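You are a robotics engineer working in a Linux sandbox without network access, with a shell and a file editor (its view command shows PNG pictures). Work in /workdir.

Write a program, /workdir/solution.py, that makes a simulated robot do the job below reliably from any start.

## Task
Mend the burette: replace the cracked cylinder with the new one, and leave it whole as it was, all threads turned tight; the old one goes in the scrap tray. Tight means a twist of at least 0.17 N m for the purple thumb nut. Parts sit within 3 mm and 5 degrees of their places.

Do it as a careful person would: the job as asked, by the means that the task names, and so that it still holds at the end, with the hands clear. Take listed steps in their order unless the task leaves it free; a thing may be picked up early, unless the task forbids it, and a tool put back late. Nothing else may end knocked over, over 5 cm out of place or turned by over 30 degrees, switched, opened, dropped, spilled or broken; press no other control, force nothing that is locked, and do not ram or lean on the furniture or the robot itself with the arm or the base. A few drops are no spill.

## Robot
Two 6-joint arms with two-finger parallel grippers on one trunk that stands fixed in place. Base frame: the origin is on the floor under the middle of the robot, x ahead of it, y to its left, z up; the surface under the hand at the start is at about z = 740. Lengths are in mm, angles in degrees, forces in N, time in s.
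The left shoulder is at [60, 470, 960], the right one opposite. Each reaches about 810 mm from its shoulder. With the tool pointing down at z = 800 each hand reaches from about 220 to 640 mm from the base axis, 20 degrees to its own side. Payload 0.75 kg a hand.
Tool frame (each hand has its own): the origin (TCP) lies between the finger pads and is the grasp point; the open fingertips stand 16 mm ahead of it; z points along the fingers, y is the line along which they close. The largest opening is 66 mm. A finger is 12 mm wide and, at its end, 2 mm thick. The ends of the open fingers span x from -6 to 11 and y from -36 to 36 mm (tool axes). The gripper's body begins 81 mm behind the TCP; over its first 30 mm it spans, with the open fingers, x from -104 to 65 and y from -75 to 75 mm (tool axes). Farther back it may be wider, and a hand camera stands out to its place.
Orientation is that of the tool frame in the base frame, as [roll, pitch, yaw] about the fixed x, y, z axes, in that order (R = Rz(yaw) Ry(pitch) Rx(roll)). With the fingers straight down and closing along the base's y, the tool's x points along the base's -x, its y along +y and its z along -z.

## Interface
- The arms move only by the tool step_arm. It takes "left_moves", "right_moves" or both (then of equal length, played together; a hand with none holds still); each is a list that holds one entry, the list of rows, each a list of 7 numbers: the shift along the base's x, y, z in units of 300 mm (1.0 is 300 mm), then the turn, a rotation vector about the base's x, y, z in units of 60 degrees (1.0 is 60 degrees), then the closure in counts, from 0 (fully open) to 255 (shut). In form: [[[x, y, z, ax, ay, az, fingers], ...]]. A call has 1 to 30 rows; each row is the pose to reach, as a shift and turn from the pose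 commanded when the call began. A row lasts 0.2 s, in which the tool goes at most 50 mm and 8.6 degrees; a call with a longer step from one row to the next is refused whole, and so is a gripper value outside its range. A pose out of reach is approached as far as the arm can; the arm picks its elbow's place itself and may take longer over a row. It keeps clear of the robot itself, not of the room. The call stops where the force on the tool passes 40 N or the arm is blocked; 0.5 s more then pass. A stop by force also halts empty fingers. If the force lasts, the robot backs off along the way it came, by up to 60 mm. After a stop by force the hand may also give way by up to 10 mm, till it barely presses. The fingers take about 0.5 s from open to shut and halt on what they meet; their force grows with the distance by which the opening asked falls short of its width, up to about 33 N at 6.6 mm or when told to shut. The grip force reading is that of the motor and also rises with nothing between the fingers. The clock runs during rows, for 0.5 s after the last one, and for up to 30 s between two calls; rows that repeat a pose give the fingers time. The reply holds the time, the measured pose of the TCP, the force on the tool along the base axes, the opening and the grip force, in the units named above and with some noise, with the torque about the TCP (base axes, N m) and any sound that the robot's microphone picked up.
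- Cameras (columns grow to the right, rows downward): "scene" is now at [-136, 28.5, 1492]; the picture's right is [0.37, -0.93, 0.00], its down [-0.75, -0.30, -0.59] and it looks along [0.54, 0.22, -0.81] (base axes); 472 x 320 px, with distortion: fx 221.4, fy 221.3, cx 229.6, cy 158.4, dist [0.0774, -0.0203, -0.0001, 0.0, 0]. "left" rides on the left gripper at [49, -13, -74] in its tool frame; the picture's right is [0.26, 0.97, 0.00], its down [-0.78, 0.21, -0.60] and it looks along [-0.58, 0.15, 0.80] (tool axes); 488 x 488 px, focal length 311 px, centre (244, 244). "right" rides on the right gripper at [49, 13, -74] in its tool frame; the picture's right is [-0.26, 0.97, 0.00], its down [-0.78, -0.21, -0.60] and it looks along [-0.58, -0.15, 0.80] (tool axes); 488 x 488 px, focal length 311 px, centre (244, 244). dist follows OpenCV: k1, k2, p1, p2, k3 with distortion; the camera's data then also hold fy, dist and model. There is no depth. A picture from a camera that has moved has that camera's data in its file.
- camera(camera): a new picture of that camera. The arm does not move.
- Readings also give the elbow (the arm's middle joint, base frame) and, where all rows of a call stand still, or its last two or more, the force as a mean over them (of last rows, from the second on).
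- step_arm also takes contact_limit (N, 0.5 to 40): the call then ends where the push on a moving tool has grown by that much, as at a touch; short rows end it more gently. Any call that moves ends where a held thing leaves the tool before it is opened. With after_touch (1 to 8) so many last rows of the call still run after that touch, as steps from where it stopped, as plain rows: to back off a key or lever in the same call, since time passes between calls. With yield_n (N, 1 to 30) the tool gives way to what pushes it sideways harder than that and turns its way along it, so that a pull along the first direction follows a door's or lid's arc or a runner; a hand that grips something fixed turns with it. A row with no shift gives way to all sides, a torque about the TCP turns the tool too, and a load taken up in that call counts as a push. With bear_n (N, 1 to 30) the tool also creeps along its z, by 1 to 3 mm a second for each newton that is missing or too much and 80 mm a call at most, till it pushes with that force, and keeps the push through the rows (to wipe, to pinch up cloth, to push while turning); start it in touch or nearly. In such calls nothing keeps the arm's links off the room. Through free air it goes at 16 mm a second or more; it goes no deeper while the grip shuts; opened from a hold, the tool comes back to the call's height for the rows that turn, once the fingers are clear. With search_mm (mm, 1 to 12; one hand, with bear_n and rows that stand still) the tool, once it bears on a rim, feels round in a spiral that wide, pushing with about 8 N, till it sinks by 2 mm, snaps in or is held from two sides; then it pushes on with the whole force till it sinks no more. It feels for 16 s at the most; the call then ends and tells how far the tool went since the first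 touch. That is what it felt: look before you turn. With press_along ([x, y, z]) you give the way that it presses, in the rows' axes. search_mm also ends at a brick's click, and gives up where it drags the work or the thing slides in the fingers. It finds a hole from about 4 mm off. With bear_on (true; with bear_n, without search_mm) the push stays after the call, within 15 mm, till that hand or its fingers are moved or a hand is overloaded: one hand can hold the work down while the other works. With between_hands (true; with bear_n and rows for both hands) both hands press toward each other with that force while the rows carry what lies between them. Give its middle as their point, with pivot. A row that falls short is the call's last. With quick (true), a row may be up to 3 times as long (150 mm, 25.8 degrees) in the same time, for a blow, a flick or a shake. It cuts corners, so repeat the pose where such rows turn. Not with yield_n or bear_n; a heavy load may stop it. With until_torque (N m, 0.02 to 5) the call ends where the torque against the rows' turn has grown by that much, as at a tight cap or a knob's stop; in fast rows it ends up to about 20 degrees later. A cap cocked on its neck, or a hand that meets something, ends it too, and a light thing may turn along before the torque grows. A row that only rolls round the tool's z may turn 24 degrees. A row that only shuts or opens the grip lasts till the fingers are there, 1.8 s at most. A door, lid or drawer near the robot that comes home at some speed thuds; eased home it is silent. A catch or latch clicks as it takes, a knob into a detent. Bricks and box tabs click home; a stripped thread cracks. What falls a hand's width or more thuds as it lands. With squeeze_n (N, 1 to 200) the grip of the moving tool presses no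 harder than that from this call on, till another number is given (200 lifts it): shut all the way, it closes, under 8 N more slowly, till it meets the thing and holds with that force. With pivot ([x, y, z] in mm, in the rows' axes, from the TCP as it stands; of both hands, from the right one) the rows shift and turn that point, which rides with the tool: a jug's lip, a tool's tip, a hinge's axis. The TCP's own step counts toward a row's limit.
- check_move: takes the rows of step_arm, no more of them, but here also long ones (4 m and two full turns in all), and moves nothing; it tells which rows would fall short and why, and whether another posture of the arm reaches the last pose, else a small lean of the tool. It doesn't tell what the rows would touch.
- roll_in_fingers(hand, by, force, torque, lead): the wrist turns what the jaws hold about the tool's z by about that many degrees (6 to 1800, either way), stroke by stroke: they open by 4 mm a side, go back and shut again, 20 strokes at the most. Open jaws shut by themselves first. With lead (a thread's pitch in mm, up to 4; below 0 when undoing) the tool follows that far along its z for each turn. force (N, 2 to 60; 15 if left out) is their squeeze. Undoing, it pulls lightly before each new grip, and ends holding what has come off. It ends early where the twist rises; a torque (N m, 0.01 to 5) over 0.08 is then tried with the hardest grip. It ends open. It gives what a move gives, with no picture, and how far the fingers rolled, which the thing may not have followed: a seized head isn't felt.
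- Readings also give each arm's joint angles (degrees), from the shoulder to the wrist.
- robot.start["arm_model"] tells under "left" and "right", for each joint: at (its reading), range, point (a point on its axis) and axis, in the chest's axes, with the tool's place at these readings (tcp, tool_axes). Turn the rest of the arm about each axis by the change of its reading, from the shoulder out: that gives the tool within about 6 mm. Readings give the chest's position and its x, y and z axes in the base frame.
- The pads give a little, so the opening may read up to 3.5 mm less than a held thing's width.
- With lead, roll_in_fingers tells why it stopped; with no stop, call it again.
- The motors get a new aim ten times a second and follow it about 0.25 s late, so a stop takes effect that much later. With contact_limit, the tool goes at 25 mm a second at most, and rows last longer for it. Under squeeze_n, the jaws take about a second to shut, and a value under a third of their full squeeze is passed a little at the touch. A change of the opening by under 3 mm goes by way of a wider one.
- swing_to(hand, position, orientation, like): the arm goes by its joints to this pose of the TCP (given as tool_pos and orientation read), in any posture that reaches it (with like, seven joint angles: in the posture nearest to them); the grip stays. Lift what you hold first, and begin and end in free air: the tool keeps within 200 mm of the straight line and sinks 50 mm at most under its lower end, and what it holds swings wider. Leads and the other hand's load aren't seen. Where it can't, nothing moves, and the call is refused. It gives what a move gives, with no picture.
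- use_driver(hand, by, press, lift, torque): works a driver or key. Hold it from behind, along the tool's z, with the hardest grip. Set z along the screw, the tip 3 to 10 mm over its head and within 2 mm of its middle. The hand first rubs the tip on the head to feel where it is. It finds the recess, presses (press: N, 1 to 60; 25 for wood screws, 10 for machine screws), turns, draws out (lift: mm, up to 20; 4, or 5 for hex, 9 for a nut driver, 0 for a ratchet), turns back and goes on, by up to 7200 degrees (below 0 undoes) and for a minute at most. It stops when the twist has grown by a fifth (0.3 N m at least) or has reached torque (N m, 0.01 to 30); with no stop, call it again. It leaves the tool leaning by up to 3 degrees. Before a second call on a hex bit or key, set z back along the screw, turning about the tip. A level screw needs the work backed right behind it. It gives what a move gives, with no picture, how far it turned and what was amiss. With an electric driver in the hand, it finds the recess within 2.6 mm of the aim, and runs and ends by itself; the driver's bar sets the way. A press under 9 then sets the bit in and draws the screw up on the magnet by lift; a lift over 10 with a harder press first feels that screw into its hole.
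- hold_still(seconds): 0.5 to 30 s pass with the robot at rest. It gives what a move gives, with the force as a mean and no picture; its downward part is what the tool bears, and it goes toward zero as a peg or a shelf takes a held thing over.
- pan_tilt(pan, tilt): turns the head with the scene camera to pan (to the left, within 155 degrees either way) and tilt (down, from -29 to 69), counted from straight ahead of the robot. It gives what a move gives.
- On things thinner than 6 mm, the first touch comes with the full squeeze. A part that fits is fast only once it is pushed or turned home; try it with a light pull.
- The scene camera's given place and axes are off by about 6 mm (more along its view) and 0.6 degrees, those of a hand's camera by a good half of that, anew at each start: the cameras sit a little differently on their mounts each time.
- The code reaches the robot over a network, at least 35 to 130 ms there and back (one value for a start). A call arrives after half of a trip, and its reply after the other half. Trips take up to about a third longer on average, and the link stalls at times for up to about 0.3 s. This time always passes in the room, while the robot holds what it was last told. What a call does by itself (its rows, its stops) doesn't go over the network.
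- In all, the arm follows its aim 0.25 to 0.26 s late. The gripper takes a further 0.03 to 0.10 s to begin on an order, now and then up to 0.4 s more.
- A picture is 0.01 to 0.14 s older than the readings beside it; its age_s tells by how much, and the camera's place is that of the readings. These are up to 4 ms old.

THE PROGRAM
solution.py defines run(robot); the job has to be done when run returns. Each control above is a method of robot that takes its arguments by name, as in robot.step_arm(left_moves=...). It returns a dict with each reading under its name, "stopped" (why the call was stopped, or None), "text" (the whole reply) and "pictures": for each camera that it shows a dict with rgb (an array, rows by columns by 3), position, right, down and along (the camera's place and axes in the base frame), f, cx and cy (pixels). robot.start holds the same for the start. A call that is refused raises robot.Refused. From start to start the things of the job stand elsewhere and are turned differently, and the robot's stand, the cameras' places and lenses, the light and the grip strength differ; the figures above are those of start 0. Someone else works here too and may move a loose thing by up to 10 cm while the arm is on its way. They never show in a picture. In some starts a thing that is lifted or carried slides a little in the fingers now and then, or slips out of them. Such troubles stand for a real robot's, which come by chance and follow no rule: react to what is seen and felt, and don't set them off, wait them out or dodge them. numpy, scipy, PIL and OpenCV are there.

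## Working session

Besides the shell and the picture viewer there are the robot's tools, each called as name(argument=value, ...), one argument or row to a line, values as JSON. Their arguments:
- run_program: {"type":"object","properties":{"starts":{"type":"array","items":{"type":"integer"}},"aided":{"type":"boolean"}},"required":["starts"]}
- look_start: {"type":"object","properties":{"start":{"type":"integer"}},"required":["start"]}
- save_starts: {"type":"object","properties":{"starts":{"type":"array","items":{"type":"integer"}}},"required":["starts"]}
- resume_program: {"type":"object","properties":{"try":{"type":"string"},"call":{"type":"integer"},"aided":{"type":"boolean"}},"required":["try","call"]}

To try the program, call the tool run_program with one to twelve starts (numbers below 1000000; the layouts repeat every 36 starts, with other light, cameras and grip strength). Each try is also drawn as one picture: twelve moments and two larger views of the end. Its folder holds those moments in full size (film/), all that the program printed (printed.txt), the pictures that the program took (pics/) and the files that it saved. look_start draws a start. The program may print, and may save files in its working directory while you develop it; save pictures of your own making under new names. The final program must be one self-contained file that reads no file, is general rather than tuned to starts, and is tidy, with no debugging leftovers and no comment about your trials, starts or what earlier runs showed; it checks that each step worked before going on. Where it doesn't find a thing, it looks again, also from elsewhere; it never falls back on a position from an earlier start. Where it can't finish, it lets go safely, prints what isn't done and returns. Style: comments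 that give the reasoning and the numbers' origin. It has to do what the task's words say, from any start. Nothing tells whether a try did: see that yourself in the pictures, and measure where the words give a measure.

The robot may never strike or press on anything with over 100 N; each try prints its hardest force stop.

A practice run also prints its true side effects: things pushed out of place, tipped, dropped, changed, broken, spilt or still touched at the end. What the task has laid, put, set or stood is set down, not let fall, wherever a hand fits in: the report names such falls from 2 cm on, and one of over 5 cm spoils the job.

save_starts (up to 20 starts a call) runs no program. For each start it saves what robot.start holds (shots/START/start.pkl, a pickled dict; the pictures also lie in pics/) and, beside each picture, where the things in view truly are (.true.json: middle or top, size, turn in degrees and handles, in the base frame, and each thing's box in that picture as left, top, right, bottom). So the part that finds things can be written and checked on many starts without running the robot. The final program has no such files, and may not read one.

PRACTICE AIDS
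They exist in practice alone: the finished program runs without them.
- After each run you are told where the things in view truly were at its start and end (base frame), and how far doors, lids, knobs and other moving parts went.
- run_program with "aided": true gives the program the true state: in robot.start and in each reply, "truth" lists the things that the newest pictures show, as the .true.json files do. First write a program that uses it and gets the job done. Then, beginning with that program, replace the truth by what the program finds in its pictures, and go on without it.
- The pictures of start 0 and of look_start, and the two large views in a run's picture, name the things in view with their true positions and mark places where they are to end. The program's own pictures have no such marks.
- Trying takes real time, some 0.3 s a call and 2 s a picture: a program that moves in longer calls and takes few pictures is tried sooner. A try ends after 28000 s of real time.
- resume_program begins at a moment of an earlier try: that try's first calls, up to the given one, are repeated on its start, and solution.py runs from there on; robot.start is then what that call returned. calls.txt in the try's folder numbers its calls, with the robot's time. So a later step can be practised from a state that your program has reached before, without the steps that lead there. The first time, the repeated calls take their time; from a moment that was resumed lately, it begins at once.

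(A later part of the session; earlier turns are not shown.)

```bash
cd /workdir; cat dev/mp.py; ls runs/058_start8023/pics | grep png | tr '\n' ' '; echo; grep -n -i "left the tool" runs/058_start8014/calls.txt | cut -c1-300; head -5 runs/058_start8014/calls.txt | cut -c1-250; wc -l runs/058_start8014/calls.txt; ls runs/058_start8014/pics | grep png | tr '\n' ' '
```

```text
# mp.py run cols size n n n : plain montage of pics
import sys,glob,cv2,numpy as np
r,cols,sz,*ns=sys.argv[1:]; cols=int(cols); sz=int(sz); T=[]
for n in ns:
    f=glob.glob(f'/workdir/runs/{r}/pics/{int(n):03d}_*.png')[0]
    im=cv2.resize(cv2.imread(f),(sz,sz),interpolation=cv2.INTER_AREA if sz<488 else cv2.INTER_CUBIC); cv2.putText(im,n,(5,20),0,0.7,(0,255,255),2); T.append(im)
while len(T)%cols: T.append(T[0]*0)
cv2.imwrite('/workdir/dev/m.png',np.vstack([np.hstack(T[i:i+cols]) for i in range(0,len(T),cols)]))
000_left.png 000_right.png 000_scene.png 005_scene.png 009_left.png 011_left.png 012_left.png 015_left.png 017_left.png 020_left.png 023_left.png 027_left.png 031_left.png 035_left.png 039_left.png 045_left.png 049_left.png 053_left.png 057_left.png 060_left.png 062_left.png 066_left.png 068_left.png 070_left.png 074_left.png 078_left.png 082_left.png 086_left.png 090_left.png 094_left.png 098_left.png 102_left.png 106_left.png 110_left.png 112_left.png 114_left.png 116_left.png 119_left.png 121_left.png 124_left.png 128_left.png 130_left.png 132_left.png 135_left.png 138_left.png 140_left.png 142_left.png 145_left.png 149_left.png 151_left.png 154_left.png 157_left.png 160_left.png 162_left.png 164_left.png 167_left.png 172_right.png 174_right.png 175_right.png 177_right.png 180_right.png 183_right.png 185_right.png 187_right.png 191_right.png 193_right.png 195_right.png 198_right.png 203_left.png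 205_left.png 207_left.png 210_left.png 217_left.png 218_left.png 220_left.png 222_left.png 225_left.png 227_left.png 233_left.png 240_left.png 247_left.png 253_left.png 257_left.png 259_left.png 261_left.png 264_left.png 269_left.png 270_left.png 272_left.png 275_left.png 278_left.png 281_left.png 283_left.png 289_left.png 295_left.png 297_left.png 300_left.png 302_left.png 304_left.png 307_left.png 310_left.png 312_left.png 316_left.png 319_left.png 322_left.png 326_left.png 329_left.png 352_left.png 376_left.png 389_left.png 393_left.png 395_left.png 399_left.png 402_left.png 407_left.png 408_left.png 410_left.png 412_left.png 415_left.png 418_left.png 424_left.png 427_left.png 430_left.png 434_left.png 438_left.png 444_left.png 447_left.png 473_left.png 489_left.png 
1 2.2 s step_arm
2 5.2 s step_arm
3 6.5 s pan_tilt
4 6.6 s camera
5 15.0 s step_arm
459 runs/058_start8014/calls.txt
000_left.png 000_right.png 000_scene.png 005_scene.png 009_left.png 011_left.png 012_left.png 015_left.png 017_left.png 020_left.png 023_left.png 028_left.png 035_left.png 039_left.png 043_left.png 049_left.png 053_left.png 057_left.png 061_left.png 064_left.png 066_left.png 070_left.png 072_left.png 074_left.png 078_left.png 082_left.png 086_left.png 090_left.png 094_left.png 098_left.png 102_left.png 106_left.png 110_left.png 114_left.png 116_left.png 118_left.png 122_left.png 124_left.png 126_left.png 129_left.png 133_left.png 135_left.png 140_left.png 144_left.png 146_left.png 148_left.png 150_left.png 154_left.png 157_left.png 159_left.png 165_left.png 168_left.png 170_left.png 175_left.png 177_left.png 180_left.png 183_left.png 186_left.png 189_left.png 192_left.png 199_left.png 200_left.png 207_left.png 209_left.png 213_left.png 215_left.png 221_left.png 230_left.png 239_left.png 247_left.png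 251_left.png 258_left.png 262_left.png 264_left.png 271_left.png 278_left.png 281_left.png 283_left.png 290_left.png 293_left.png 297_left.png 298_left.png 300_left.png 302_left.png 306_left.png 309_left.png 311_left.png 314_left.png 318_left.png 322_left.png 327_left.png 329_left.png 331_left.png 334_left.png 337_left.png 339_left.png 342_left.png 346_left.png 349_left.png 352_left.png 356_left.png 359_left.png 381_left.png 391_left.png 394_left.png 396_left.png 400_left.png 403_left.png 410_left.png 414_left.png 416_left.png 418_left.png 421_left.png 424_left.png 428_left.png 431_left.png 434_left.png 438_left.png 442_left.png 445_left.png 466_left.png 491_left.png 508_left.png 
```

```bash
cd /workdir; sed -n 420,800p solution.py
```

```text
        blurred = cv2.GaussianBlur(self.colour, (0, 0), 0.6 * stride)
        some = slice(None, None, len(pixels) // 150 + 1)
        shifts = grid(*[np.arange(-16, 17) * stride] * 2)
        shifts = shifts[norm(shifts, axis=1) <= reach]
        places, half = pixels[some] + shifts[:, None], across[some] * (stride + 0.5)
        rise = self.sample(blurred, places + half) - self.sample(blurred, places - half)
        agreement = 2 * (rise * step[some]).sum(2) / ((rise ** 2).sum(2) / 0.7 + 0.7 * (step[some] ** 2).sum(1))
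        seen = self.sees(places + half) & self.sees(places - half)
        score = ((np.maximum(agreement, 0) ** 2 - 0.1) * seen).mean(1) * (1 - 0.2 * (shifts ** 2).sum(1) / reach ** 2)
        return shifts[score.argmax()], score.max()

    def fit(self, bodies, anchor, spread, others=(), reach=12):
        """Move the bodies as one until their edges lie on the picture's.

        The move is a shift and turn in the anchor's frame, expected within the covariance
        `spread`. Gives that move, its covariance, and the share and number of the edge points in
        sight that were then found within a pixel or half a millimetre.
        """
        def moving(six):
            return anchor @ from_six(six) @ inv(anchor)

        def outline(six):
            points, across, step = self.outline([(shape, moving(six) @ frame) for shape, frame in bodies], others)
            return apply(inv(moving(six)), points), across, step

        def settle(six, points, across, found, weight, tolerance):
            def misses(six):
                return ((self.project(apply(moving(six), points)) - found) * across).sum(1)
            for _ in range(4):
                miss = misses(six)
                slopes = np.column_stack([misses(six + 0.01 * axis) - miss for axis in np.eye(6)]) / 0.01
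                weighted = slopes.T * weight / (1 + (miss / tolerance) ** 2)
                covariance = inv(weighted @ slopes + inv(spread))
                six = six - covariance @ (weighted @ miss + inv(spread) @ six)
            return six, covariance, misses(six)

        six = np.zeros(6)
        points, across, step = outline(six)
        if len(points) < 12:
            return six, spread, 0, 0
        pixels = self.project(points)
        found = pixels + self.best_shift(pixels, across, step, reach)[0]
        six = settle(six, points, across, found, self.sees(found), np.inf)[0]
        for reaches in ((8, 6), (5, 3), (2, 1.5))[int(reach <= 20):]:
            points, across, step = outline(six)
            if len(points) < 12:
                return six, spread, 0, 0
            for near in reaches:
                found, weight = self.edges(self.project(apply(moving(six), points)), across, step, near)
                six, covariance, miss = settle(six, points, across, found, weight, near / 3)
        points = apply(moving(six), points)
        good = (weight > 0) & (abs(miss) < np.maximum(1, 0.5 * self.focal / norm(points - self.camera[:3, 3], axis=1)))
        return six, covariance, good.sum() / max(1, self.sees(self.project(points)).sum()), good.sum()

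    def find_scale(self, foot, others):
        """The likeliest bearing of the scale on a cylinder in this pose, and how well the ink agrees (1 at best)."""
        angle, height = grid(range(360), np.arange(9, 58, 0.5)).T
        outward = np.c_[np.cos(np.radians(angle)), np.sin(np.radians(angle)), 0 * angle]
        points = apply(foot, TUBE_RADIUS * outward + height[:, None] * (0, 0, 1))
        rays, pixels = points - self.camera[:3, 3], self.project(points)
        near_side = (unit(rays[:, :2]) * (outward @ foot[:2, :3].T)).sum(1) < -0.3
        seen = near_side & self.sees(pixels) & (self.trace(others, rays)[0] > 1)
        ink = sum((first <= wrap(angle)) * (wrap(angle) <= last) * (abs(height - level) <= thick / 2) / thick ** 0.5
                  for first, last, level, thick in SCALE)

        def streaks(values):
            """The unrolled wall less its local mean up and down: what shows through the glass is mostly upright."""
            wall = cv2.GaussianBlur(values.reshape(360, -1).astype(float), (5, 1), 1)
            return wall - cv2.blur(wall, (13, 1))

        seen, ink = seen.reshape(360, -1), streaks(ink)
        dark = np.clip(-streaks(self.sample(self.colour, pixels)[:, 0]), -0.1, 0.1) * seen
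        inked = abs(ink).sum(1, keepdims=True) > 0
        scores = [(wall * ink).sum() / norm(ink) / np.hypot(norm(wall * inked), 0.5)
                  for wall in (np.roll(dark, -degrees, 0) for degrees in range(360))]
        return np.argmax(scores), max(scores)


# ---------------------------------------------------------------------------------------------
# The arms
# ---------------------------------------------------------------------------------------------

# Upper arm, forearm and wrist-to-TCP lengths, and the upper arm's crank, from the arm model.
LINKS = np.array([305.85, 300.0, 199.7])
CRANK = 11.23
LOWEST, HIGHEST = (-173, -102, CRANK + 7, -173, -103, -173), (173, 69, 175, 173, 124, 173)
# A joint stays put till its aim is this many degrees away (half the gap between slow sweeps up
# and down): its friction over its stiffness.
SLACK = np.array([0.15, 1.1, 0.44, 0.13, 0.2, 0.25])
# How far the true arm may differ from its readings: shift and turn of the whole arm, the joints'
# zeros, the give of shoulder and elbow under gravity, and the links' lengths.
ERROR_SPREAD = np.r_[15, 15, 6, 0.4, 0.4, 3, 2, 2, 2, 4, 4, 3, 0.6, 0.6, 2, 2, 2]
# With the elbow straighter than this, the joints' friction reads as a force near the 40 N stop.
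LEAST_BEND = 26.0
OPEN = 66.0
FINGERTIP = 16.0
# A finger's outline as the hand camera sees it, in the tool frame with y counted from the pad:
# far inner edge, tip, near outer edge, then its foot. Triangulated from pictures at three openings.
FINGER = np.array([(-28.2, 7.2, -55), (-2.2, 0, 16), (7.64, 0, 16), (7.64, 2.03, 16),
                   (17.3, 23.2, -32.5), (17.3, 60, -32.5), (-28.2, 60, -55)])
PALM_SHAPE = [block(90.5, 81, -200, -75, None, x=-19.5)]  # the gripper's body, made 6 mm larger than it is


def finger(gap, side):
    return (FINGER + (0, gap / 2, 0)) * (1, side, 1)


class Arm:
    """One arm, moved in true coordinates.

    The readings are off by millimetres and degrees, so a Kalman filter learns their errors from
    every look at the burette. Friction is overcome by aiming each joint past its goal by its slack.
    """

    def __init__(self, robot, readings, side):
        self.robot, self.readings, self.side = robot, readings, side
        self.mirror = -1 if side == "left" else 1
        self.shoulder = np.array([60.0, -470.0 * self.mirror, 960.0])
        self.home = shift(290, -400 * self.mirror, 1040) @ DOWN  # out of the other arm's way and the scene camera's
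        self.forget_errors()
        self.mount = inv(self.read_pose()) @ View(robot.start["pictures"][side]).camera
        self.bias, self.slack = np.zeros(6), SLACK.copy()
        self.asked_gap = OPEN
        self.forget_aim()

    # -- kinematics

    def forward(self, joints, links=LINKS):
        waist, shoulder, elbow, twist, wrist, roll = joints
        return (pose(self.shoulder) @ turn("z", self.mirror * waist) @ turn("y", shoulder + CRANK) @ shift(z=links[0])
                @ turn("y", elbow - CRANK) @ shift(z=links[1]) @ turn("z", self.mirror * twist) @ turn("y", wrist)
                @ turn("z", self.mirror * roll) @ shift(z=links[2]))

    def backward(self, tool, links=LINKS):
        """Joint angles for a pose, elbow up; the arm is left straight where it can't reach."""
        upper, fore, hand = links
        wrist = apply(tool, (0, 0, -hand)) - self.shoulder
        bend = np.arccos(np.clip((wrist @ wrist - upper ** 2 - fore ** 2) / (2 * upper * fore), -1, 1))
        slant = np.arctan2(norm(wrist[:2]), wrist[2]) - np.arctan2(fore * np.sin(bend), upper + fore * np.cos(bend))
        slant, bend = np.degrees([slant, bend])
        rest = inv(turn("z", bearing(wrist)) @ turn("y", slant + bend)) @ tool
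        return np.array([self.mirror * bearing(wrist), slant - CRANK, bend + CRANK, self.mirror * bearing(rest[:, 2]),
                         tilt(rest), self.mirror * bearing(rest[2] * (-1, 1, 0, 0))])

    @staticmethod
    def leverage(joints):
        """How level upper arm, forearm and hand lie: their weights' pull goes with it."""
        return np.sin(np.radians([joints[1] + CRANK, joints[1] + joints[2], joints[1] + joints[2] + joints[4]]))

    def sag(self, joints):
        """How far the joints hang below their aims; fitted to readings all over the workspace."""
        upper, fore, hand = self.leverage(joints)
        return self.bias + (0, 1.2 * upper + 0.25 * (fore + hand), 0.5 * fore, 0, 0.4 * hand, 0)

    def joint_errors(self, joints, errors):
        upper, fore, _ = self.leverage(joints)
        return errors[6:12] + (0, errors[12] * upper, errors[13] * fore, 0, 0, 0)

    @staticmethod
    def stand(errors):
        """The error of the whole arm's place, with its turn about the middle of the workspace."""
        middle = shift(450, 0, 800)
        return middle @ from_six(errors[:6]) @ inv(middle)

    def true_pose(self, joints, errors):
        return self.stand(errors) @ self.forward(joints + self.joint_errors(joints, errors), LINKS + errors[14:17])

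    def overreach(self, tool):
        """By how many mm the wrist would lie too far from the shoulder; below 0 where the pose is in reach."""
        upper, fore, hand = LINKS + self.errors[14:17]
        bend = LEAST_BEND + self.errors[8] + self.errors[13]
        return (norm(apply(tool, (0, 0, -hand)) - apply(self.stand(self.errors), self.shoulder))
                - (upper + fore) * np.cos(np.radians(bend / 2)))

    def within_reach(self, tool, pivot=(0, 0, 10)):
        """The pose, leant outward about a point of the tool frame as little as it takes to reach it."""
        point = apply(tool, pivot)
        for _ in range(8):
            excess = self.overreach(tool)
            if excess < 0.05:
                break
            lever = apply(tool, (0, 0, -LINKS[2])) - point
            lean = unit(np.cross(lever, self.shoulder - point)) * min(np.degrees(excess / norm(lever)), 15)
            tool = pose(point) @ from_six(np.r_[0, 0, 0, lean]) @ pose(-point) @ tool
        return tool

    def solve(self, tool):
        """The readings at which the tool truly has this pose, or the nearest one in reach."""
        tool = inv(self.stand(self.errors)) @ self.within_reach(tool)
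        true = joints = self.backward(tool, LINKS + self.errors[14:17])
        for _ in range(2):
            joints = true - self.joint_errors(joints, self.errors)
        return joints

    def facing(self, point):
        """An upright frame at the point with its x away from the shoulder: there the wrist needs no roll."""
        return pose(point) @ turn("z", bearing(point - self.shoulder))

    def surface(self, gap):
        """Points on the fingers, and on the gripper's body and the camera, both made 6 mm larger than they are."""
        along, across, outward, side = grid(np.linspace(0, 1, 13), np.linspace(0, 1, 4), (0, 0.5, 1), (-1, 1)).T
        fingers = np.c_[-4 - 34 * along + (13 + 52 * along) * across, side * (gap / 2 + (2.5 + 40 * along) * outward),
                        FINGERTIP - 97 * along]
        body = grid(np.linspace(-110, 71, 13), np.linspace(-81, 81, 12), [-75])
        camera = grid(np.linspace(-36, 36, 7), np.linspace(-29, 29, 6), (-30, -10, 10))
        return np.vstack([fingers, body, apply(self.mount, camera)])

    # -- readings

    def call(self, control, **arguments):
        try:
            reply = getattr(self.robot, control)(**arguments)
        except self.robot.Refused as refusal:
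            self.forget_aim()
            raise Trouble(f"{control} was refused: {refusal}") from refusal
        self.readings.update(reply)
        return reply

    def read_pose(self):
        rotation = Rotation.from_euler("xyz", self.readings[self.side + "_orientation"], degrees=True)
        return pose(self.readings[self.side + "_tool_pos"], rotation.as_matrix())

    @property
    def joints(self):
        """From the pose, which is read more finely than the angles, unless the elbow is too straight for that."""
        read = np.delete(self.readings[self.side + "_joint angles"], 2)
        return self.backward(self.read_pose()) if read[2] > CRANK + 6 and read[4] > 5 else read

    @property
    def tool(self):
        return self.true_pose(self.joints, self.errors)

    @property
    def gap(self):
        return self.readings[self.side + "_finger_gap"]

    # -- the hand camera

    def look(self):
        view = View(self.call("camera", camera=self.side)["pictures"][self.side], self.tool @ self.mount)
        for side in (-1, 1):
            outline = view.project(finger(self.gap, side), self.mount).astype(np.int32)
            cv2.fillPoly(view.open, [outline], 0)
            cv2.polylines(view.open, [outline], True, 0, 11)
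        return view

    def calibrate_camera(self):
        """Find how the camera sits on the hand from the fingers' edges at two openings."""
        shots = []
        for gap in (20, OPEN):
            self.grip(gap)
            view = View(self.call("camera", camera=self.side)["pictures"][self.side], self.mount)
            points, across = [], []
            for side, (first, count) in itertools.product((-1, 1), ((0, 50), (1, 16), (3, 40))):
                start, end = finger(self.gap, side)[first:first + 2]
                points.append(start + np.linspace(0.12, 0.88, count)[:, None] * (end - start))
                across.append(np.tile(unit(view.project(end) - view.project(start))[::-1] * (side, -side), (count, 1)))
            shots.append((view, np.vstack(points), np.vstack(across)))
        firmness = np.diag(1 / np.array([3, 3, 3, 0.35, 0.35, 0.35]) ** 2) * 0.3
        six = np.zeros(6)
        for reach in (30, 20, 12, 6, 3, 2):
            found = [view.edges(view.project(points, self.mount @ from_six(six)), across,
                                np.tile((0.65, 0, 0), (len(points), 1)), reach) for view, points, across in shots]
            weight = np.concatenate([weight for _, weight in found])

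            def misses(six):
                return np.concatenate([((view.project(points, self.mount @ from_six(six)) - pixels) * across).sum(1)
                                       for (view, points, across), (pixels, _) in zip(shots, found)])
            for _ in range(5):
                miss = misses(six)
                slopes = np.column_stack([misses(six + 0.01 * axis) - miss for axis in np.eye(6)]) / 0.01
                weighted = slopes.T * weight / (1 + (4 * miss / reach) ** 2)
                six -= inv(weighted @ slopes + firmness) @ (weighted @ miss + firmness @ six)
        share = ((abs(miss) < 0.8) & (weight > 0)).mean()
        if share > 0.55:
            self.mount = self.mount @ from_six(six)
        return share > 0.55

    def forget_errors(self):
        self.errors, self.doubt = np.zeros(len(ERROR_SPREAD)), np.diag(ERROR_SPREAD ** 2)

    def locate(self, view, bodies, others=()):
        """Correct the arm's errors by where the fixed bodies show in the view. Tells whether they did."""
        joints, tool = self.joints, self.tool
        slopes = np.column_stack([to_six(inv(tool) @ self.true_pose(joints, self.errors + 0.01 * axis))
                                  for axis in np.eye(len(self.errors))]) / 0.01
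        spread = slopes @ self.doubt @ slopes.T + np.diag(np.array([0.1, 0.1, 0.1, 0.05, 0.05, 0.05]) ** 2)
        reach = np.clip(22 * np.sqrt(np.trace(spread[3:, 3:])), 12, 110)
        # Points along one edge err alike, so the picture counts a fifth against what is known.
        six, covariance, share, count = view.fit(bodies, tool, spread / 5, others, reach)
        if share < 0.6 or count < (40 if reach < 15 else 60):
            return False
        gain = self.doubt @ slopes.T @ inv(spread)
        self.doubt -= gain @ (spread - 5 * covariance) @ gain.T
        seen = tool @ inv(from_six(six))
        self.errors += gain @ to_six(inv(tool) @ seen)
        if norm(six[3:]) > 1:  # too large a step to be linear
            self.errors += gain @ to_six(inv(self.tool) @ seen)
        view.camera = seen @ self.mount
        return True

    # -- moving

    def forget_aim(self):
        """The rows count from the pose last commanded, which isn't told: guess it from the readings."""
        self.aim = self.forward(self.joints - self.sag(self.joints))
        self.lag_doubt = np.diag(np.r_[3, 3, 6, 0.4, 0.4, 0.4, 0.1 + 0.2 * SLACK, 0.03 + 0.15 * SLACK] ** 2)

    def aim_for(self, joints, ways=0):
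        """The aim that brings the joints to these angles, going these ways (+1, -1, or 0 for at rest)."""
        return joints - self.sag(joints) + self.slack * ways

    def split(self, start, end):
        """Poses from some joint angles to others, a row apart: 50 mm and 8.6 degrees at most, or 24 for a mere roll."""
        widest = 23.7 if abs(end - start)[:5].max() < 1e-5 else 8.5
        for count in itertools.count(int(abs(end - start)[5] / 23.7) + 1):
            poses = [self.forward(joints) for joints in np.linspace(start, end, count + 1)]
            steps = (to_six(inv(one) @ other) for one, other in zip(poses, poses[1:]))
            if all(norm(step[:3]) < 40 and norm(step[3:]) < widest for step in steps):
                return poses[1:]

    def row(self, end, closure):
        """A row of step_arm: shift and turn from the pose last commanded, in units of 300 mm and 60 degrees."""
        return [*((end - self.aim)[:3, 3] / 300).tolist(), *(to_six(end @ inv(self.aim))[3:] / 60).tolist(), closure]

    def send(self, steps):
        """Command (joint aims, opening) steps, split into short enough rows. Gives why it stopped, if it did."""
        poses, closures, last = [], [], self.backward(self.aim)
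        for aim, self.asked_gap in steps:
            aim = np.clip(aim, LOWEST, HIGHEST)
            rows = self.split(last, aim)
            poses += rows
            closures += [float(np.clip(255 * (1 - self.asked_gap / 65.5), 0, 255))] * len(rows)
            last = aim
        for first in range(0, len(poses), 30):
            rows = [self.row(*step) for step in zip(poses[first:first + 30], closures[first:first + 30])]
            reply = self.call("step_arm", **{self.side + "_moves": [rows]})
            self.aim = poses[first + len(rows) - 1]
            if reply["stopped"]:
                self.forget_aim()
                return reply["stopped"]
        return None

    def grip(self, gap):
        """Ask for this opening; the fingers press with 5 N for each mm that they can't close."""
        return self.send([(self.backward(self.aim), gap)] * 2)

    def follow(self, path, free=True, before=()):
        """Lead the joints along a path; free tells that nothing hinders them, so their lag can be learnt."""
        start = self.joints
        ways = np.clip(np.diff([start, *path], axis=0) * len(path) / 0.06, -1, 1) ** 3
        # First take up the slack, and at the end let it go again: a joint left under strain creeps.
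        goals = [np.r_[start[:5], path[0][5]] if before else start, *path, path[-1], path[-1]]
        ways = [ways[0], *ways, ways[-1], 0]
        stopped = self.send([*before, *((self.aim_for(goal, way), before[-1][1] if before else self.asked_gap)
                                        for goal, way in zip(goals, ways))])
        travel = abs(self.joints - start)
        # What the error model leaves out grows with the way gone: about 0.3 mm in 10 degrees.
        self.doubt[:6, :6] += np.diag(np.repeat([0.1, 0.02], 3) ** 2) * (0.5 + travel[:5].max() + travel[5] / 100)
        if free and not stopped:
            self.learn_lag(self.joints - path[-1], ways[-2], travel[:5].max())
        if stopped:
            raise Trouble(f"the {self.side} arm was stopped: {stopped}")

    def learn_lag(self, miss, ways, travel):
        """A miss comes from a wrong idea of the aim, of a joint's sag or of its slack: a Kalman filter splits it."""
        def shifted(six):
            return pose(six[:3]) @ self.aim @ from_six(np.r_[0, 0, 0, six[3:]])

        aim = self.backward(self.aim)
        slopes = np.column_stack([self.backward(shifted(0.01 * axis)) - aim for axis in np.eye(6)]) / 0.01
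        mix = np.c_[slopes, np.eye(6), -np.diag(ways)]
        # Each call lands about 0.35 mm and 0.13 degrees off by chance; a joint not led anywhere tells little.
        chance = slopes * np.repeat([0.35, 0.13], 3) ** 2 @ slopes.T
        chance += np.diag((0.06 + self.slack * (1 - abs(ways))) ** 2)
        self.lag_doubt += np.diag(np.r_[np.zeros(6), 0.002 * SLACK, 0.0002 * SLACK]) * (0.5 + travel)
        gain = self.lag_doubt @ mix.T @ inv(mix @ self.lag_doubt @ mix.T + chance)
        self.lag_doubt -= gain @ mix @ self.lag_doubt
        change = gain @ miss
        self.aim, self.bias = shifted(change[:6]), self.bias + change[6:12]
        self.slack = np.clip(self.slack + change[12:], 0.3 * SLACK, 1.7 * SLACK)
```

```bash
cd /workdir; python3 dev/mp.py 058_start8023 4 360 225 233 253 257 261 264 304 489; cp dev/m.png dev/m1.png; python3 dev/mp.py 058_start8014 6 240 251 258 262 264 271 278 281 283 290 293 297 298 300 302 306 309 311 314 318 322 327 329 331 508; cp dev/m.png dev/m2.png
```

```text
(no output)
```

View /workdir/dev/m1.png

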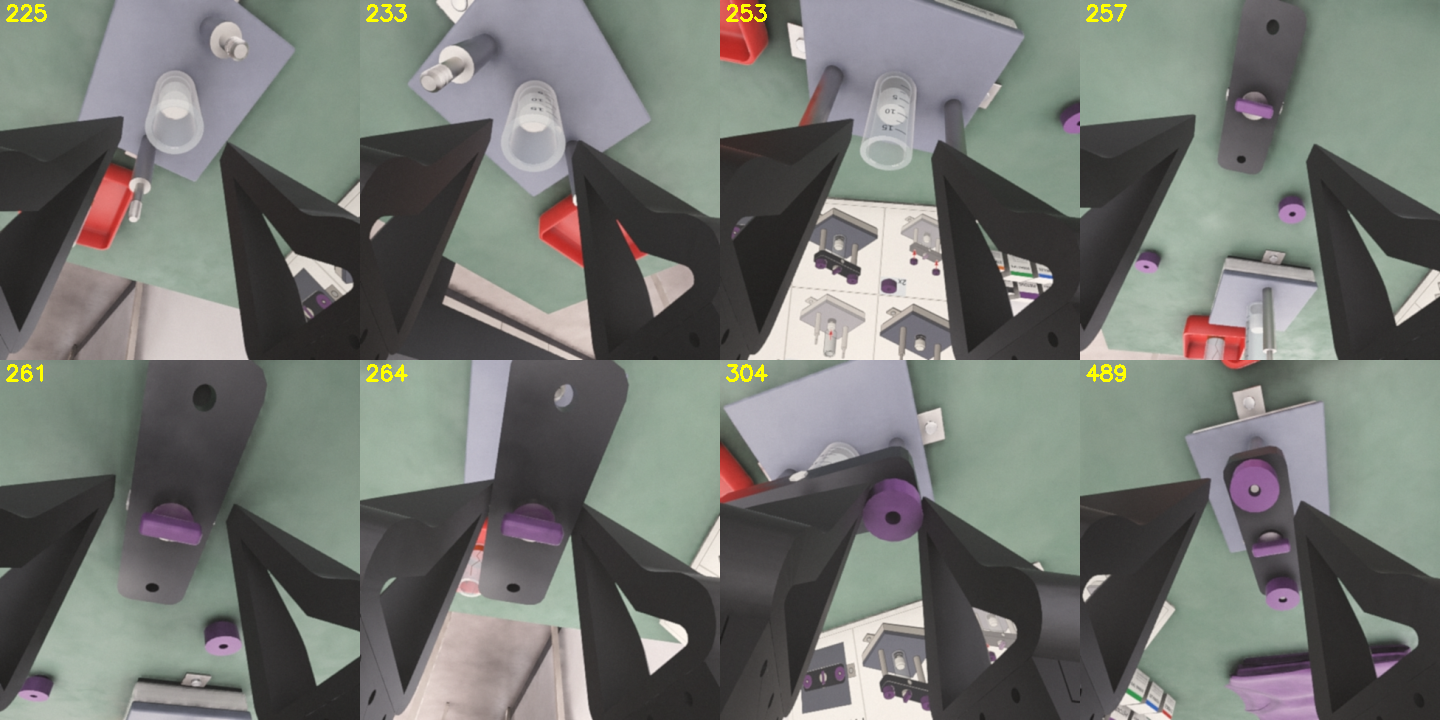

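View /workdir/dev/m2.png

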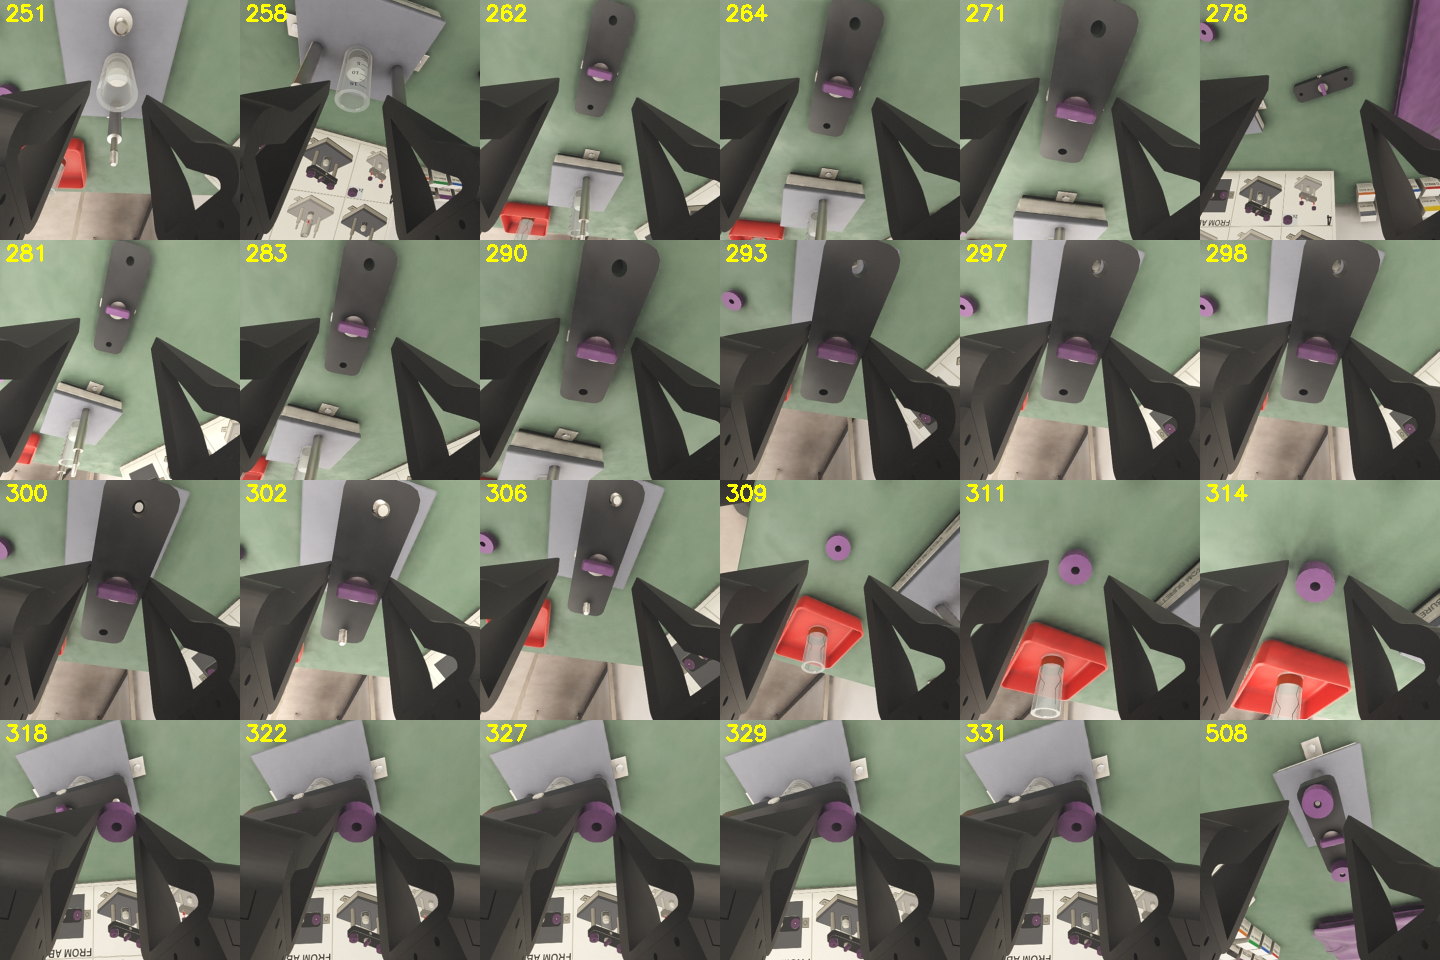

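run_program(
  starts=[9000,9003,9004,9005,9006,9007,9009,9010,9012,9014,9015,9017],
)

```text
start 9000: the program ran to its end; ended at 634 s after 393 calls; force stops 0; side effects: none; picture: runs/059_start9000/film.png
truly, at the start (base frame, mm): new cylinder middle [361.0, 49.0, 770.0], turned -40.0 degrees; valve head middle [450.0, 170.0, 841.0], turned -90.0 degrees; purple thumb nut middle [450.0, 214.0, 850.0], turned -90.0 degrees; purple thumb nut middle [450.0, 126.0, 850.0], turned -90.0 degrees; cracked cylinder middle [450.0, 170.0, 798.0], turned -90.0 degrees; scrap top [570.0, 68.0, 744.0], turned 89.0 degrees; scrap tray middle [570.0, 68.0, 754.0], turned 89.0 degrees
truly, at the end (base frame, mm): new cylinder middle [450.0, 170.0, 798.0], turned -91.0 degrees; valve head middle [450.0, 170.0, 841.0], turned -90.0 degrees; purple thumb nut middle [450.0, 214.0, 850.0], turned 102.0 degrees; purple thumb nut middle [450.0, 126.0, 850.0], turned 88.0 degrees; cracked cylinder middle [571.0, 68.0, 774.0], turned -44.0 degrees; scrap top [570.0, 68.0, 744.0], turned 89.0 degrees; folded purple works t-shirt middle [457.0, 655.0, 769.0], turned -89.0 degrees; folded purple works t-shirt middle [452.0, 657.0, 749.0], turned -91.0 degrees
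The burette is mended.

start 9003: the program ran to its end; ended at 704 s after 420 calls; force stops 0; side effects: none; picture: runs/059_start9003/film.png
truly, at the start (base frame, mm): new cylinder middle [375.0, 179.0, 770.0], turned 80.0 degrees; valve head middle [450.0, 120.0, 841.0], turned -90.0 degrees; purple thumb nut middle [450.0, 164.0, 850.0], turned -90.0 degrees; purple thumb nut middle [450.0, 76.0, 850.0], turned -90.0 degrees; cracked cylinder middle [450.0, 120.0, 798.0], turned -90.0 degrees; scrap top [389.0, -32.0, 744.0], turned -129.0 degrees; scrap tray middle [389.0, -32.0, 754.0], turned -129.0 degrees; burette leaflet middle [719.0, 79.0, 873.0], turned -99.0 degrees
truly, at the end (base frame, mm): valve head middle [450.0, 119.0, 841.0], turned -91.0 degrees; purple thumb nut middle [450.0, 164.0, 850.0], turned 91.0 degrees; purple thumb nut middle [450.0, 76.0, 850.0], turned 89.0 degrees; cracked cylinder middle [390.0, -32.0, 774.0], turned -59.0 degrees; scrap top [389.0, -32.0, 744.0], turned -129.0 degrees; folded purple works t-shirt middle [457.0, 605.0, 769.0], turned -89.0 degrees; folded purple works t-shirt middle [452.0, 607.0, 749.0], turned -91.0 degrees
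The burette is mended.

start 9004: the program ran to its end; ended at 734 s after 438 calls; force stops 0; side effects: none; picture: runs/059_start9004/film.png
truly, at the start (base frame, mm): new cylinder middle [345.0, 105.0, 770.0], turned -72.0 degrees; valve head middle [450.0, 20.0, 841.0], turned -90.0 degrees; purple thumb nut middle [450.0, 64.0, 850.0], turned -90.0 degrees; purple thumb nut middle [450.0, -24.0, 850.0], turned -90.0 degrees; cracked cylinder middle [450.0, 20.0, 798.0], turned -90.0 degrees; scrap top [391.0, -125.0, 744.0], turned 136.0 degrees; scrap tray middle [391.0, -125.0, 754.0], turned 136.0 degrees; folded purple works t-shirt middle [457.0, 505.0, 769.0], turned -89.0 degrees; folded purple works t-shirt middle [452.0, 507.0, 749.0], turned -91.0 degrees; burette leaflet middle [662.0, 5.0, 873.0], turned -96.0 degrees
truly, at the end (base frame, mm): new cylinder middle [449.0, 20.0, 798.0], turned -93.0 degrees; valve head middle [450.0, 20.0, 841.0], turned -91.0 degrees; purple thumb nut middle [450.0, 64.0, 850.0], turned 94.0 degrees; purple thumb nut middle [450.0, -24.0, 850.0], turned -116.0 degrees; cracked cylinder middle [392.0, -125.0, 774.0], turned -121.0 degrees; scrap top [391.0, -125.0, 744.0], turned 136.0 degrees; folded purple works t-shirt middle [457.0, 505.0, 769.0], turned -89.0 degrees; folded purple works t-shirt middle [452.0, 507.0, 749.0], turned -91.0 degrees; scrap tray middle [391.0, -125.0, 754.0], turned 136.0 degrees
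The burette is mended.

start 9005: the program ran to its end; ended at 698 s after 411 calls; force stops 0; side effects: none; picture: runs/059_start9005/film.png
truly, at the start (base frame, mm): new cylinder middle [466.0, -73.0, 770.0], turned 120.0 degrees; valve head middle [450.0, 120.0, 841.0], turned -90.0 degrees; purple thumb nut middle [450.0, 164.0, 850.0], turned -90.0 degrees; purple thumb nut middle [450.0, 76.0, 850.0], turned -90.0 degrees; cracked cylinder middle [450.0, 120.0, 798.0], turned -90.0 degrees; scrap top [350.0, -60.0, 744.0], turned -90.0 degrees; scrap tray middle [350.0, -60.0, 754.0], turned -90.0 degrees
truly, at the end (base frame, mm): new cylinder middle [450.0, 120.0, 798.0], turned -91.0 degrees; valve head middle [450.0, 120.0, 841.0], turned -90.0 degrees; purple thumb nut middle [450.0, 164.0, 850.0], turned 93.0 degrees; purple thumb nut middle [450.0, 76.0, 850.0], turned 71.0 degrees; cracked cylinder middle [348.0, -60.0, 774.0], turned -60.0 degrees; scrap top [350.0, -60.0, 744.0], turned -90.0 degrees; folded purple works t-shirt middle [457.0, 605.0, 769.0], turned -89.0 degrees; folded purple works t-shirt middle [452.0, 607.0, 749.0], turned -91.0 degrees
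Trying again: the left arm was stopped: stopped in row 9 (left hand): the held thing left the tool; the commanded pose is now the measured one.
The burette is mended.

start 9006: the program ran to its end; ended at 680 s after 417 calls; force stops 0; side effects: none; picture: runs/059_start9006/film.png
truly, at the start (base frame, mm): new cylinder middle [580.0, 91.0, 770.0], turned -65.0 degrees; valve head middle [450.0, 170.0, 841.0], turned -90.0 degrees; purple thumb nut middle [450.0, 214.0, 850.0], turned -90.0 degrees; purple thumb nut middle [450.0, 126.0, 850.0], turned -90.0 degrees; cracked cylinder middle [450.0, 170.0, 798.0], turned -90.0 degrees; scrap top [392.0, 25.0, 744.0], turned 60.0 degrees; scrap tray middle [392.0, 25.0, 754.0], turned 60.0 degrees
truly, at the end (base frame, mm): new cylinder middle [450.0, 169.0, 798.0], turned -88.0 degrees; valve head middle [450.0, 170.0, 841.0], turned -91.0 degrees; purple thumb nut middle [450.0, 214.0, 850.0], turned 80.0 degrees; purple thumb nut middle [450.0, 126.0, 850.0], turned 87.0 degrees; cracked cylinder middle [393.0, 23.0, 774.0], turned -60.0 degrees; scrap top [392.0, 24.0, 744.0], turned 60.0 degrees; folded purple works t-shirt middle [457.0, 655.0, 769.0], turned -89.0 degrees; folded purple works t-shirt middle [452.0, 657.0, 749.0], turned -91.0 degrees
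The burette is mended.

start 9007: the program ran to its end; ended at 743 s after 432 calls; force stops 0; side effects: none; picture: runs/059_start9007/film.png
truly, at the start (base frame, mm): new cylinder middle [605.0, -57.0, 770.0], turned 4.0 degrees; valve head middle [450.0, 120.0, 841.0], turned -90.0 degrees; purple thumb nut middle [450.0, 164.0, 850.0], turned -90.0 degrees; purple thumb nut middle [450.0, 76.0, 850.0], turned -90.0 degrees; cracked cylinder middle [450.0, 120.0, 798.0], turned -90.0 degrees; scrap top [383.0, -19.0, 744.0], turned 158.0 degrees; scrap tray middle [383.0, -19.0, 754.0], turned 158.0 degrees
truly, at the end (base frame, mm): new cylinder middle [450.0, 120.0, 798.0], turned -91.0 degrees; valve head middle [449.0, 120.0, 841.0], turned -90.0 degrees; purple thumb nut middle [450.0, 164.0, 850.0], turned 75.0 degrees; purple thumb nut middle [450.0, 76.0, 850.0], turned 76.0 degrees; cracked cylinder middle [383.0, -20.0, 774.0], turned -67.0 degrees; scrap top [383.0, -19.0, 744.0], turned 158.0 degrees; folded purple works t-shirt middle [457.0, 605.0, 769.0], turned -89.0 degrees; folded purple works t-shirt middle [452.0, 607.0, 749.0], turned -91.0 degrees
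The burette is mended.

start 9009: the program ran to its end; ended at 742 s after 454 calls; force stops 0; side effects: none; picture: runs/059_start9009/film.png
truly, at the start (base frame, mm): new cylinder middle [557.0, -146.0, 770.0], turned 6.0 degrees; valve head middle [450.0, -80.0, 841.0], turned -90.0 degrees; purple thumb nut middle [450.0, -36.0, 850.0], turned -90.0 degrees; purple thumb nut middle [450.0, -124.0, 850.0], turned -90.0 degrees; cracked cylinder middle [450.0, -80.0, 798.0], turned -90.0 degrees; scrap top [350.0, -260.0, 744.0], turned -90.0 degrees; scrap tray middle [350.0, -260.0, 754.0], turned -90.0 degrees
truly, at the end (base frame, mm): new cylinder middle [449.0, -80.0, 798.0], turned -90.0 degrees; valve head middle [450.0, -80.0, 841.0], turned -91.0 degrees; purple thumb nut middle [450.0, -36.0, 850.0], turned 93.0 degrees; purple thumb nut middle [450.0, -124.0, 850.0], turned 93.0 degrees; cracked cylinder middle [350.0, -260.0, 774.0], turned -136.0 degrees; scrap top [350.0, -260.0, 744.0], turned -90.0 degrees; folded purple works t-shirt middle [457.0, 405.0, 769.0], turned -89.0 degrees; folded purple works t-shirt middle [452.0, 407.0, 749.0], turned -91.0 degrees; scrap tray middle [350.0, -260.0, 754.0], turned -90.0 degrees
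The burette is mended.

start 9010: the program ran to its end; ended at 725 s after 432 calls; force stops 0; side effects: none; picture: runs/059_start9010/film.png
truly, at the start (base frame, mm): new cylinder middle [566.0, -100.0, 770.0], turned -141.0 degrees; valve head middle [450.0, 120.0, 841.0], turned -90.0 degrees; purple thumb nut middle [450.0, 164.0, 850.0], turned -90.0 degrees; purple thumb nut middle [450.0, 76.0, 850.0], turned -90.0 degrees; cracked cylinder middle [450.0, 120.0, 798.0], turned -90.0 degrees; scrap top [409.0, -65.0, 744.0], turned -75.0 degrees; scrap tray middle [409.0, -65.0, 754.0], turned -75.0 degrees; burette leaflet middle [676.0, 154.0, 873.0], turned -85.0 degrees
truly, at the end (base frame, mm): new cylinder middle [450.0, 120.0, 798.0], turned -89.0 degrees; valve head middle [450.0, 120.0, 841.0], turned -91.0 degrees; purple thumb nut middle [450.0, 164.0, 850.0], turned 93.0 degrees; purple thumb nut middle [450.0, 76.0, 850.0], turned 10.0 degrees; cracked cylinder middle [409.0, -66.0, 774.0], turned -60.0 degrees; scrap top [409.0, -65.0, 744.0], turned -75.0 degrees; folded purple works t-shirt middle [457.0, 605.0, 769.0], turned -89.0 degrees; folded purple works t-shirt middle [452.0, 607.0, 749.0], turned -91.0 degrees
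Trying again: the right thumb nut is not where it was.
The burette is mended.

start 9012: the program ran to its end; ended at 680 s after 420 calls; force stops 0; side effects: none; picture: runs/059_start9012/film.png
truly, at the start (base frame, mm): new cylinder middle [558.0, 13.0, 770.0], turned 91.0 degrees; valve head middle [500.0, 170.0, 841.0], turned -90.0 degrees; purple thumb nut middle [500.0, 214.0, 850.0], turned -90.0 degrees; purple thumb nut middle [500.0, 126.0, 850.0], turned -90.0 degrees; cracked cylinder middle [500.0, 170.0, 798.0], turned -90.0 degrees; scrap top [400.0, -10.0, 744.0], turned -90.0 degrees; scrap tray middle [400.0, -10.0, 754.0], turned -90.0 degrees
truly, at the end (base frame, mm): valve head middle [500.0, 169.0, 841.0], turned -91.0 degrees; purple thumb nut middle [500.0, 214.0, 850.0], turned 92.0 degrees; purple thumb nut middle [500.0, 126.0, 850.0], turned 76.0 degrees; cracked cylinder middle [401.0, -10.0, 774.0], turned -75.0 degrees; scrap top [400.0, -10.0, 744.0], turned -90.0 degrees; folded purple works t-shirt middle [507.0, 655.0, 769.0], turned -89.0 degrees; folded purple works t-shirt middle [502.0, 657.0, 749.0], turned -91.0 degrees
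The burette is mended.

start 9014: the program ran to its end; ended at 703 s after 448 calls; force stops 0; side effects: none; picture: runs/059_start9014/film.png
truly, at the start (base frame, mm): new cylinder middle [524.0, 133.0, 770.0], turned 24.0 degrees; valve head middle [450.0, 170.0, 841.0], turned -90.0 degrees; purple thumb nut middle [450.0, 214.0, 850.0], turned -90.0 degrees; purple thumb nut middle [450.0, 126.0, 850.0], turned -90.0 degrees; cracked cylinder middle [450.0, 170.0, 798.0], turned -90.0 degrees; scrap top [350.0, -10.0, 744.0], turned -90.0 degrees; scrap tray middle [350.0, -10.0, 754.0], turned -90.0 degrees; folded purple works t-shirt middle [457.0, 655.0, 769.0], turned -89.0 degrees; folded purple works t-shirt middle [452.0, 657.0, 749.0], turned -91.0 degrees; burette leaflet middle [747.0, 143.0, 873.0], turned -91.0 degrees
truly, at the end (base frame, mm): new cylinder middle [450.0, 169.0, 798.0], turned -90.0 degrees; valve head middle [449.0, 170.0, 841.0], turned -90.0 degrees; purple thumb nut middle [450.0, 214.0, 850.0], turned 106.0 degrees; purple thumb nut middle [450.0, 126.0, 850.0], turned 75.0 degrees; cracked cylinder middle [350.0, -12.0, 774.0], turned -75.0 degrees; scrap top [350.0, -10.0, 744.0], turned -90.0 degrees; folded purple works t-shirt middle [457.0, 655.0, 769.0], turned -89.0 degrees; folded purple works t-shirt middle [452.0, 657.0, 749.0], turned -91.0 degrees
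The burette is mended.

start 9015: the program ran to its end; ended at 725 s after 439 calls; force stops 0; side effects: none; picture: runs/059_start9015/film.png
truly, at the start (base frame, mm): new cylinder middle [536.0, -98.0, 770.0], turned -139.0 degrees; valve head middle [450.0, 70.0, 841.0], turned -90.0 degrees; purple thumb nut middle [450.0, 114.0, 850.0], turned -90.0 degrees; purple thumb nut middle [450.0, 26.0, 850.0], turned -90.0 degrees; cracked cylinder middle [450.0, 70.0, 798.0], turned -90.0 degrees; scrap top [377.0, -55.0, 744.0], turned -43.0 degrees; scrap tray middle [377.0, -55.0, 754.0], turned -43.0 degrees; folded purple works t-shirt middle [457.0, 555.0, 769.0], turned -89.0 degrees; folded purple works t-shirt middle [452.0, 557.0, 749.0], turned -91.0 degrees
truly, at the end (base frame, mm): new cylinder middle [450.0, 70.0, 798.0], turned -90.0 degrees; valve head middle [450.0, 69.0, 841.0], turned -90.0 degrees; purple thumb nut middle [450.0, 114.0, 850.0], turned 94.0 degrees; purple thumb nut middle [450.0, 26.0, 850.0], turned 98.0 degrees; cracked cylinder middle [378.0, -56.0, 774.0], turned -58.0 degrees; scrap top [377.0, -55.0, 744.0], turned -43.0 degrees; folded purple works t-shirt middle [457.0, 555.0, 769.0], turned -89.0 degrees; folded purple works t-shirt middle [452.0, 557.0, 749.0], turned -91.0 degrees
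The burette is mended.

start 9017: the program ran to its end; ended at 629 s after 389 calls; force stops 0; side effects: none; picture: runs/059_start9017/film.png
truly, at the start (base frame, mm): new cylinder middle [376.0, -116.0, 770.0], turned 159.0 degrees; valve head middle [450.0, 120.0, 841.0], turned -90.0 degrees; purple thumb nut middle [450.0, 164.0, 850.0], turned -90.0 degrees; purple thumb nut middle [450.0, 76.0, 850.0], turned -90.0 degrees; cracked cylinder middle [450.0, 120.0, 798.0], turned -90.0 degrees; scrap top [367.0, 7.0, 744.0], turned 65.0 degrees; scrap tray middle [367.0, 7.0, 754.0], turned 65.0 degrees
truly, at the end (base frame, mm): new cylinder middle [450.0, 120.0, 798.0], turned -90.0 degrees; valve head middle [450.0, 119.0, 841.0], turned -90.0 degrees; purple thumb nut middle [450.0, 164.0, 850.0], turned 95.0 degrees; purple thumb nut middle [450.0, 76.0, 850.0], turned 106.0 degrees; cracked cylinder middle [367.0, 5.0, 774.0], turned -70.0 degrees; scrap top [367.0, 7.0, 744.0], turned 65.0 degrees; folded purple works t-shirt middle [457.0, 605.0, 769.0], turned -89.0 degrees; folded purple works t-shirt middle [452.0, 607.0, 749.0], turned -91.0 degrees
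The burette is mended.
```

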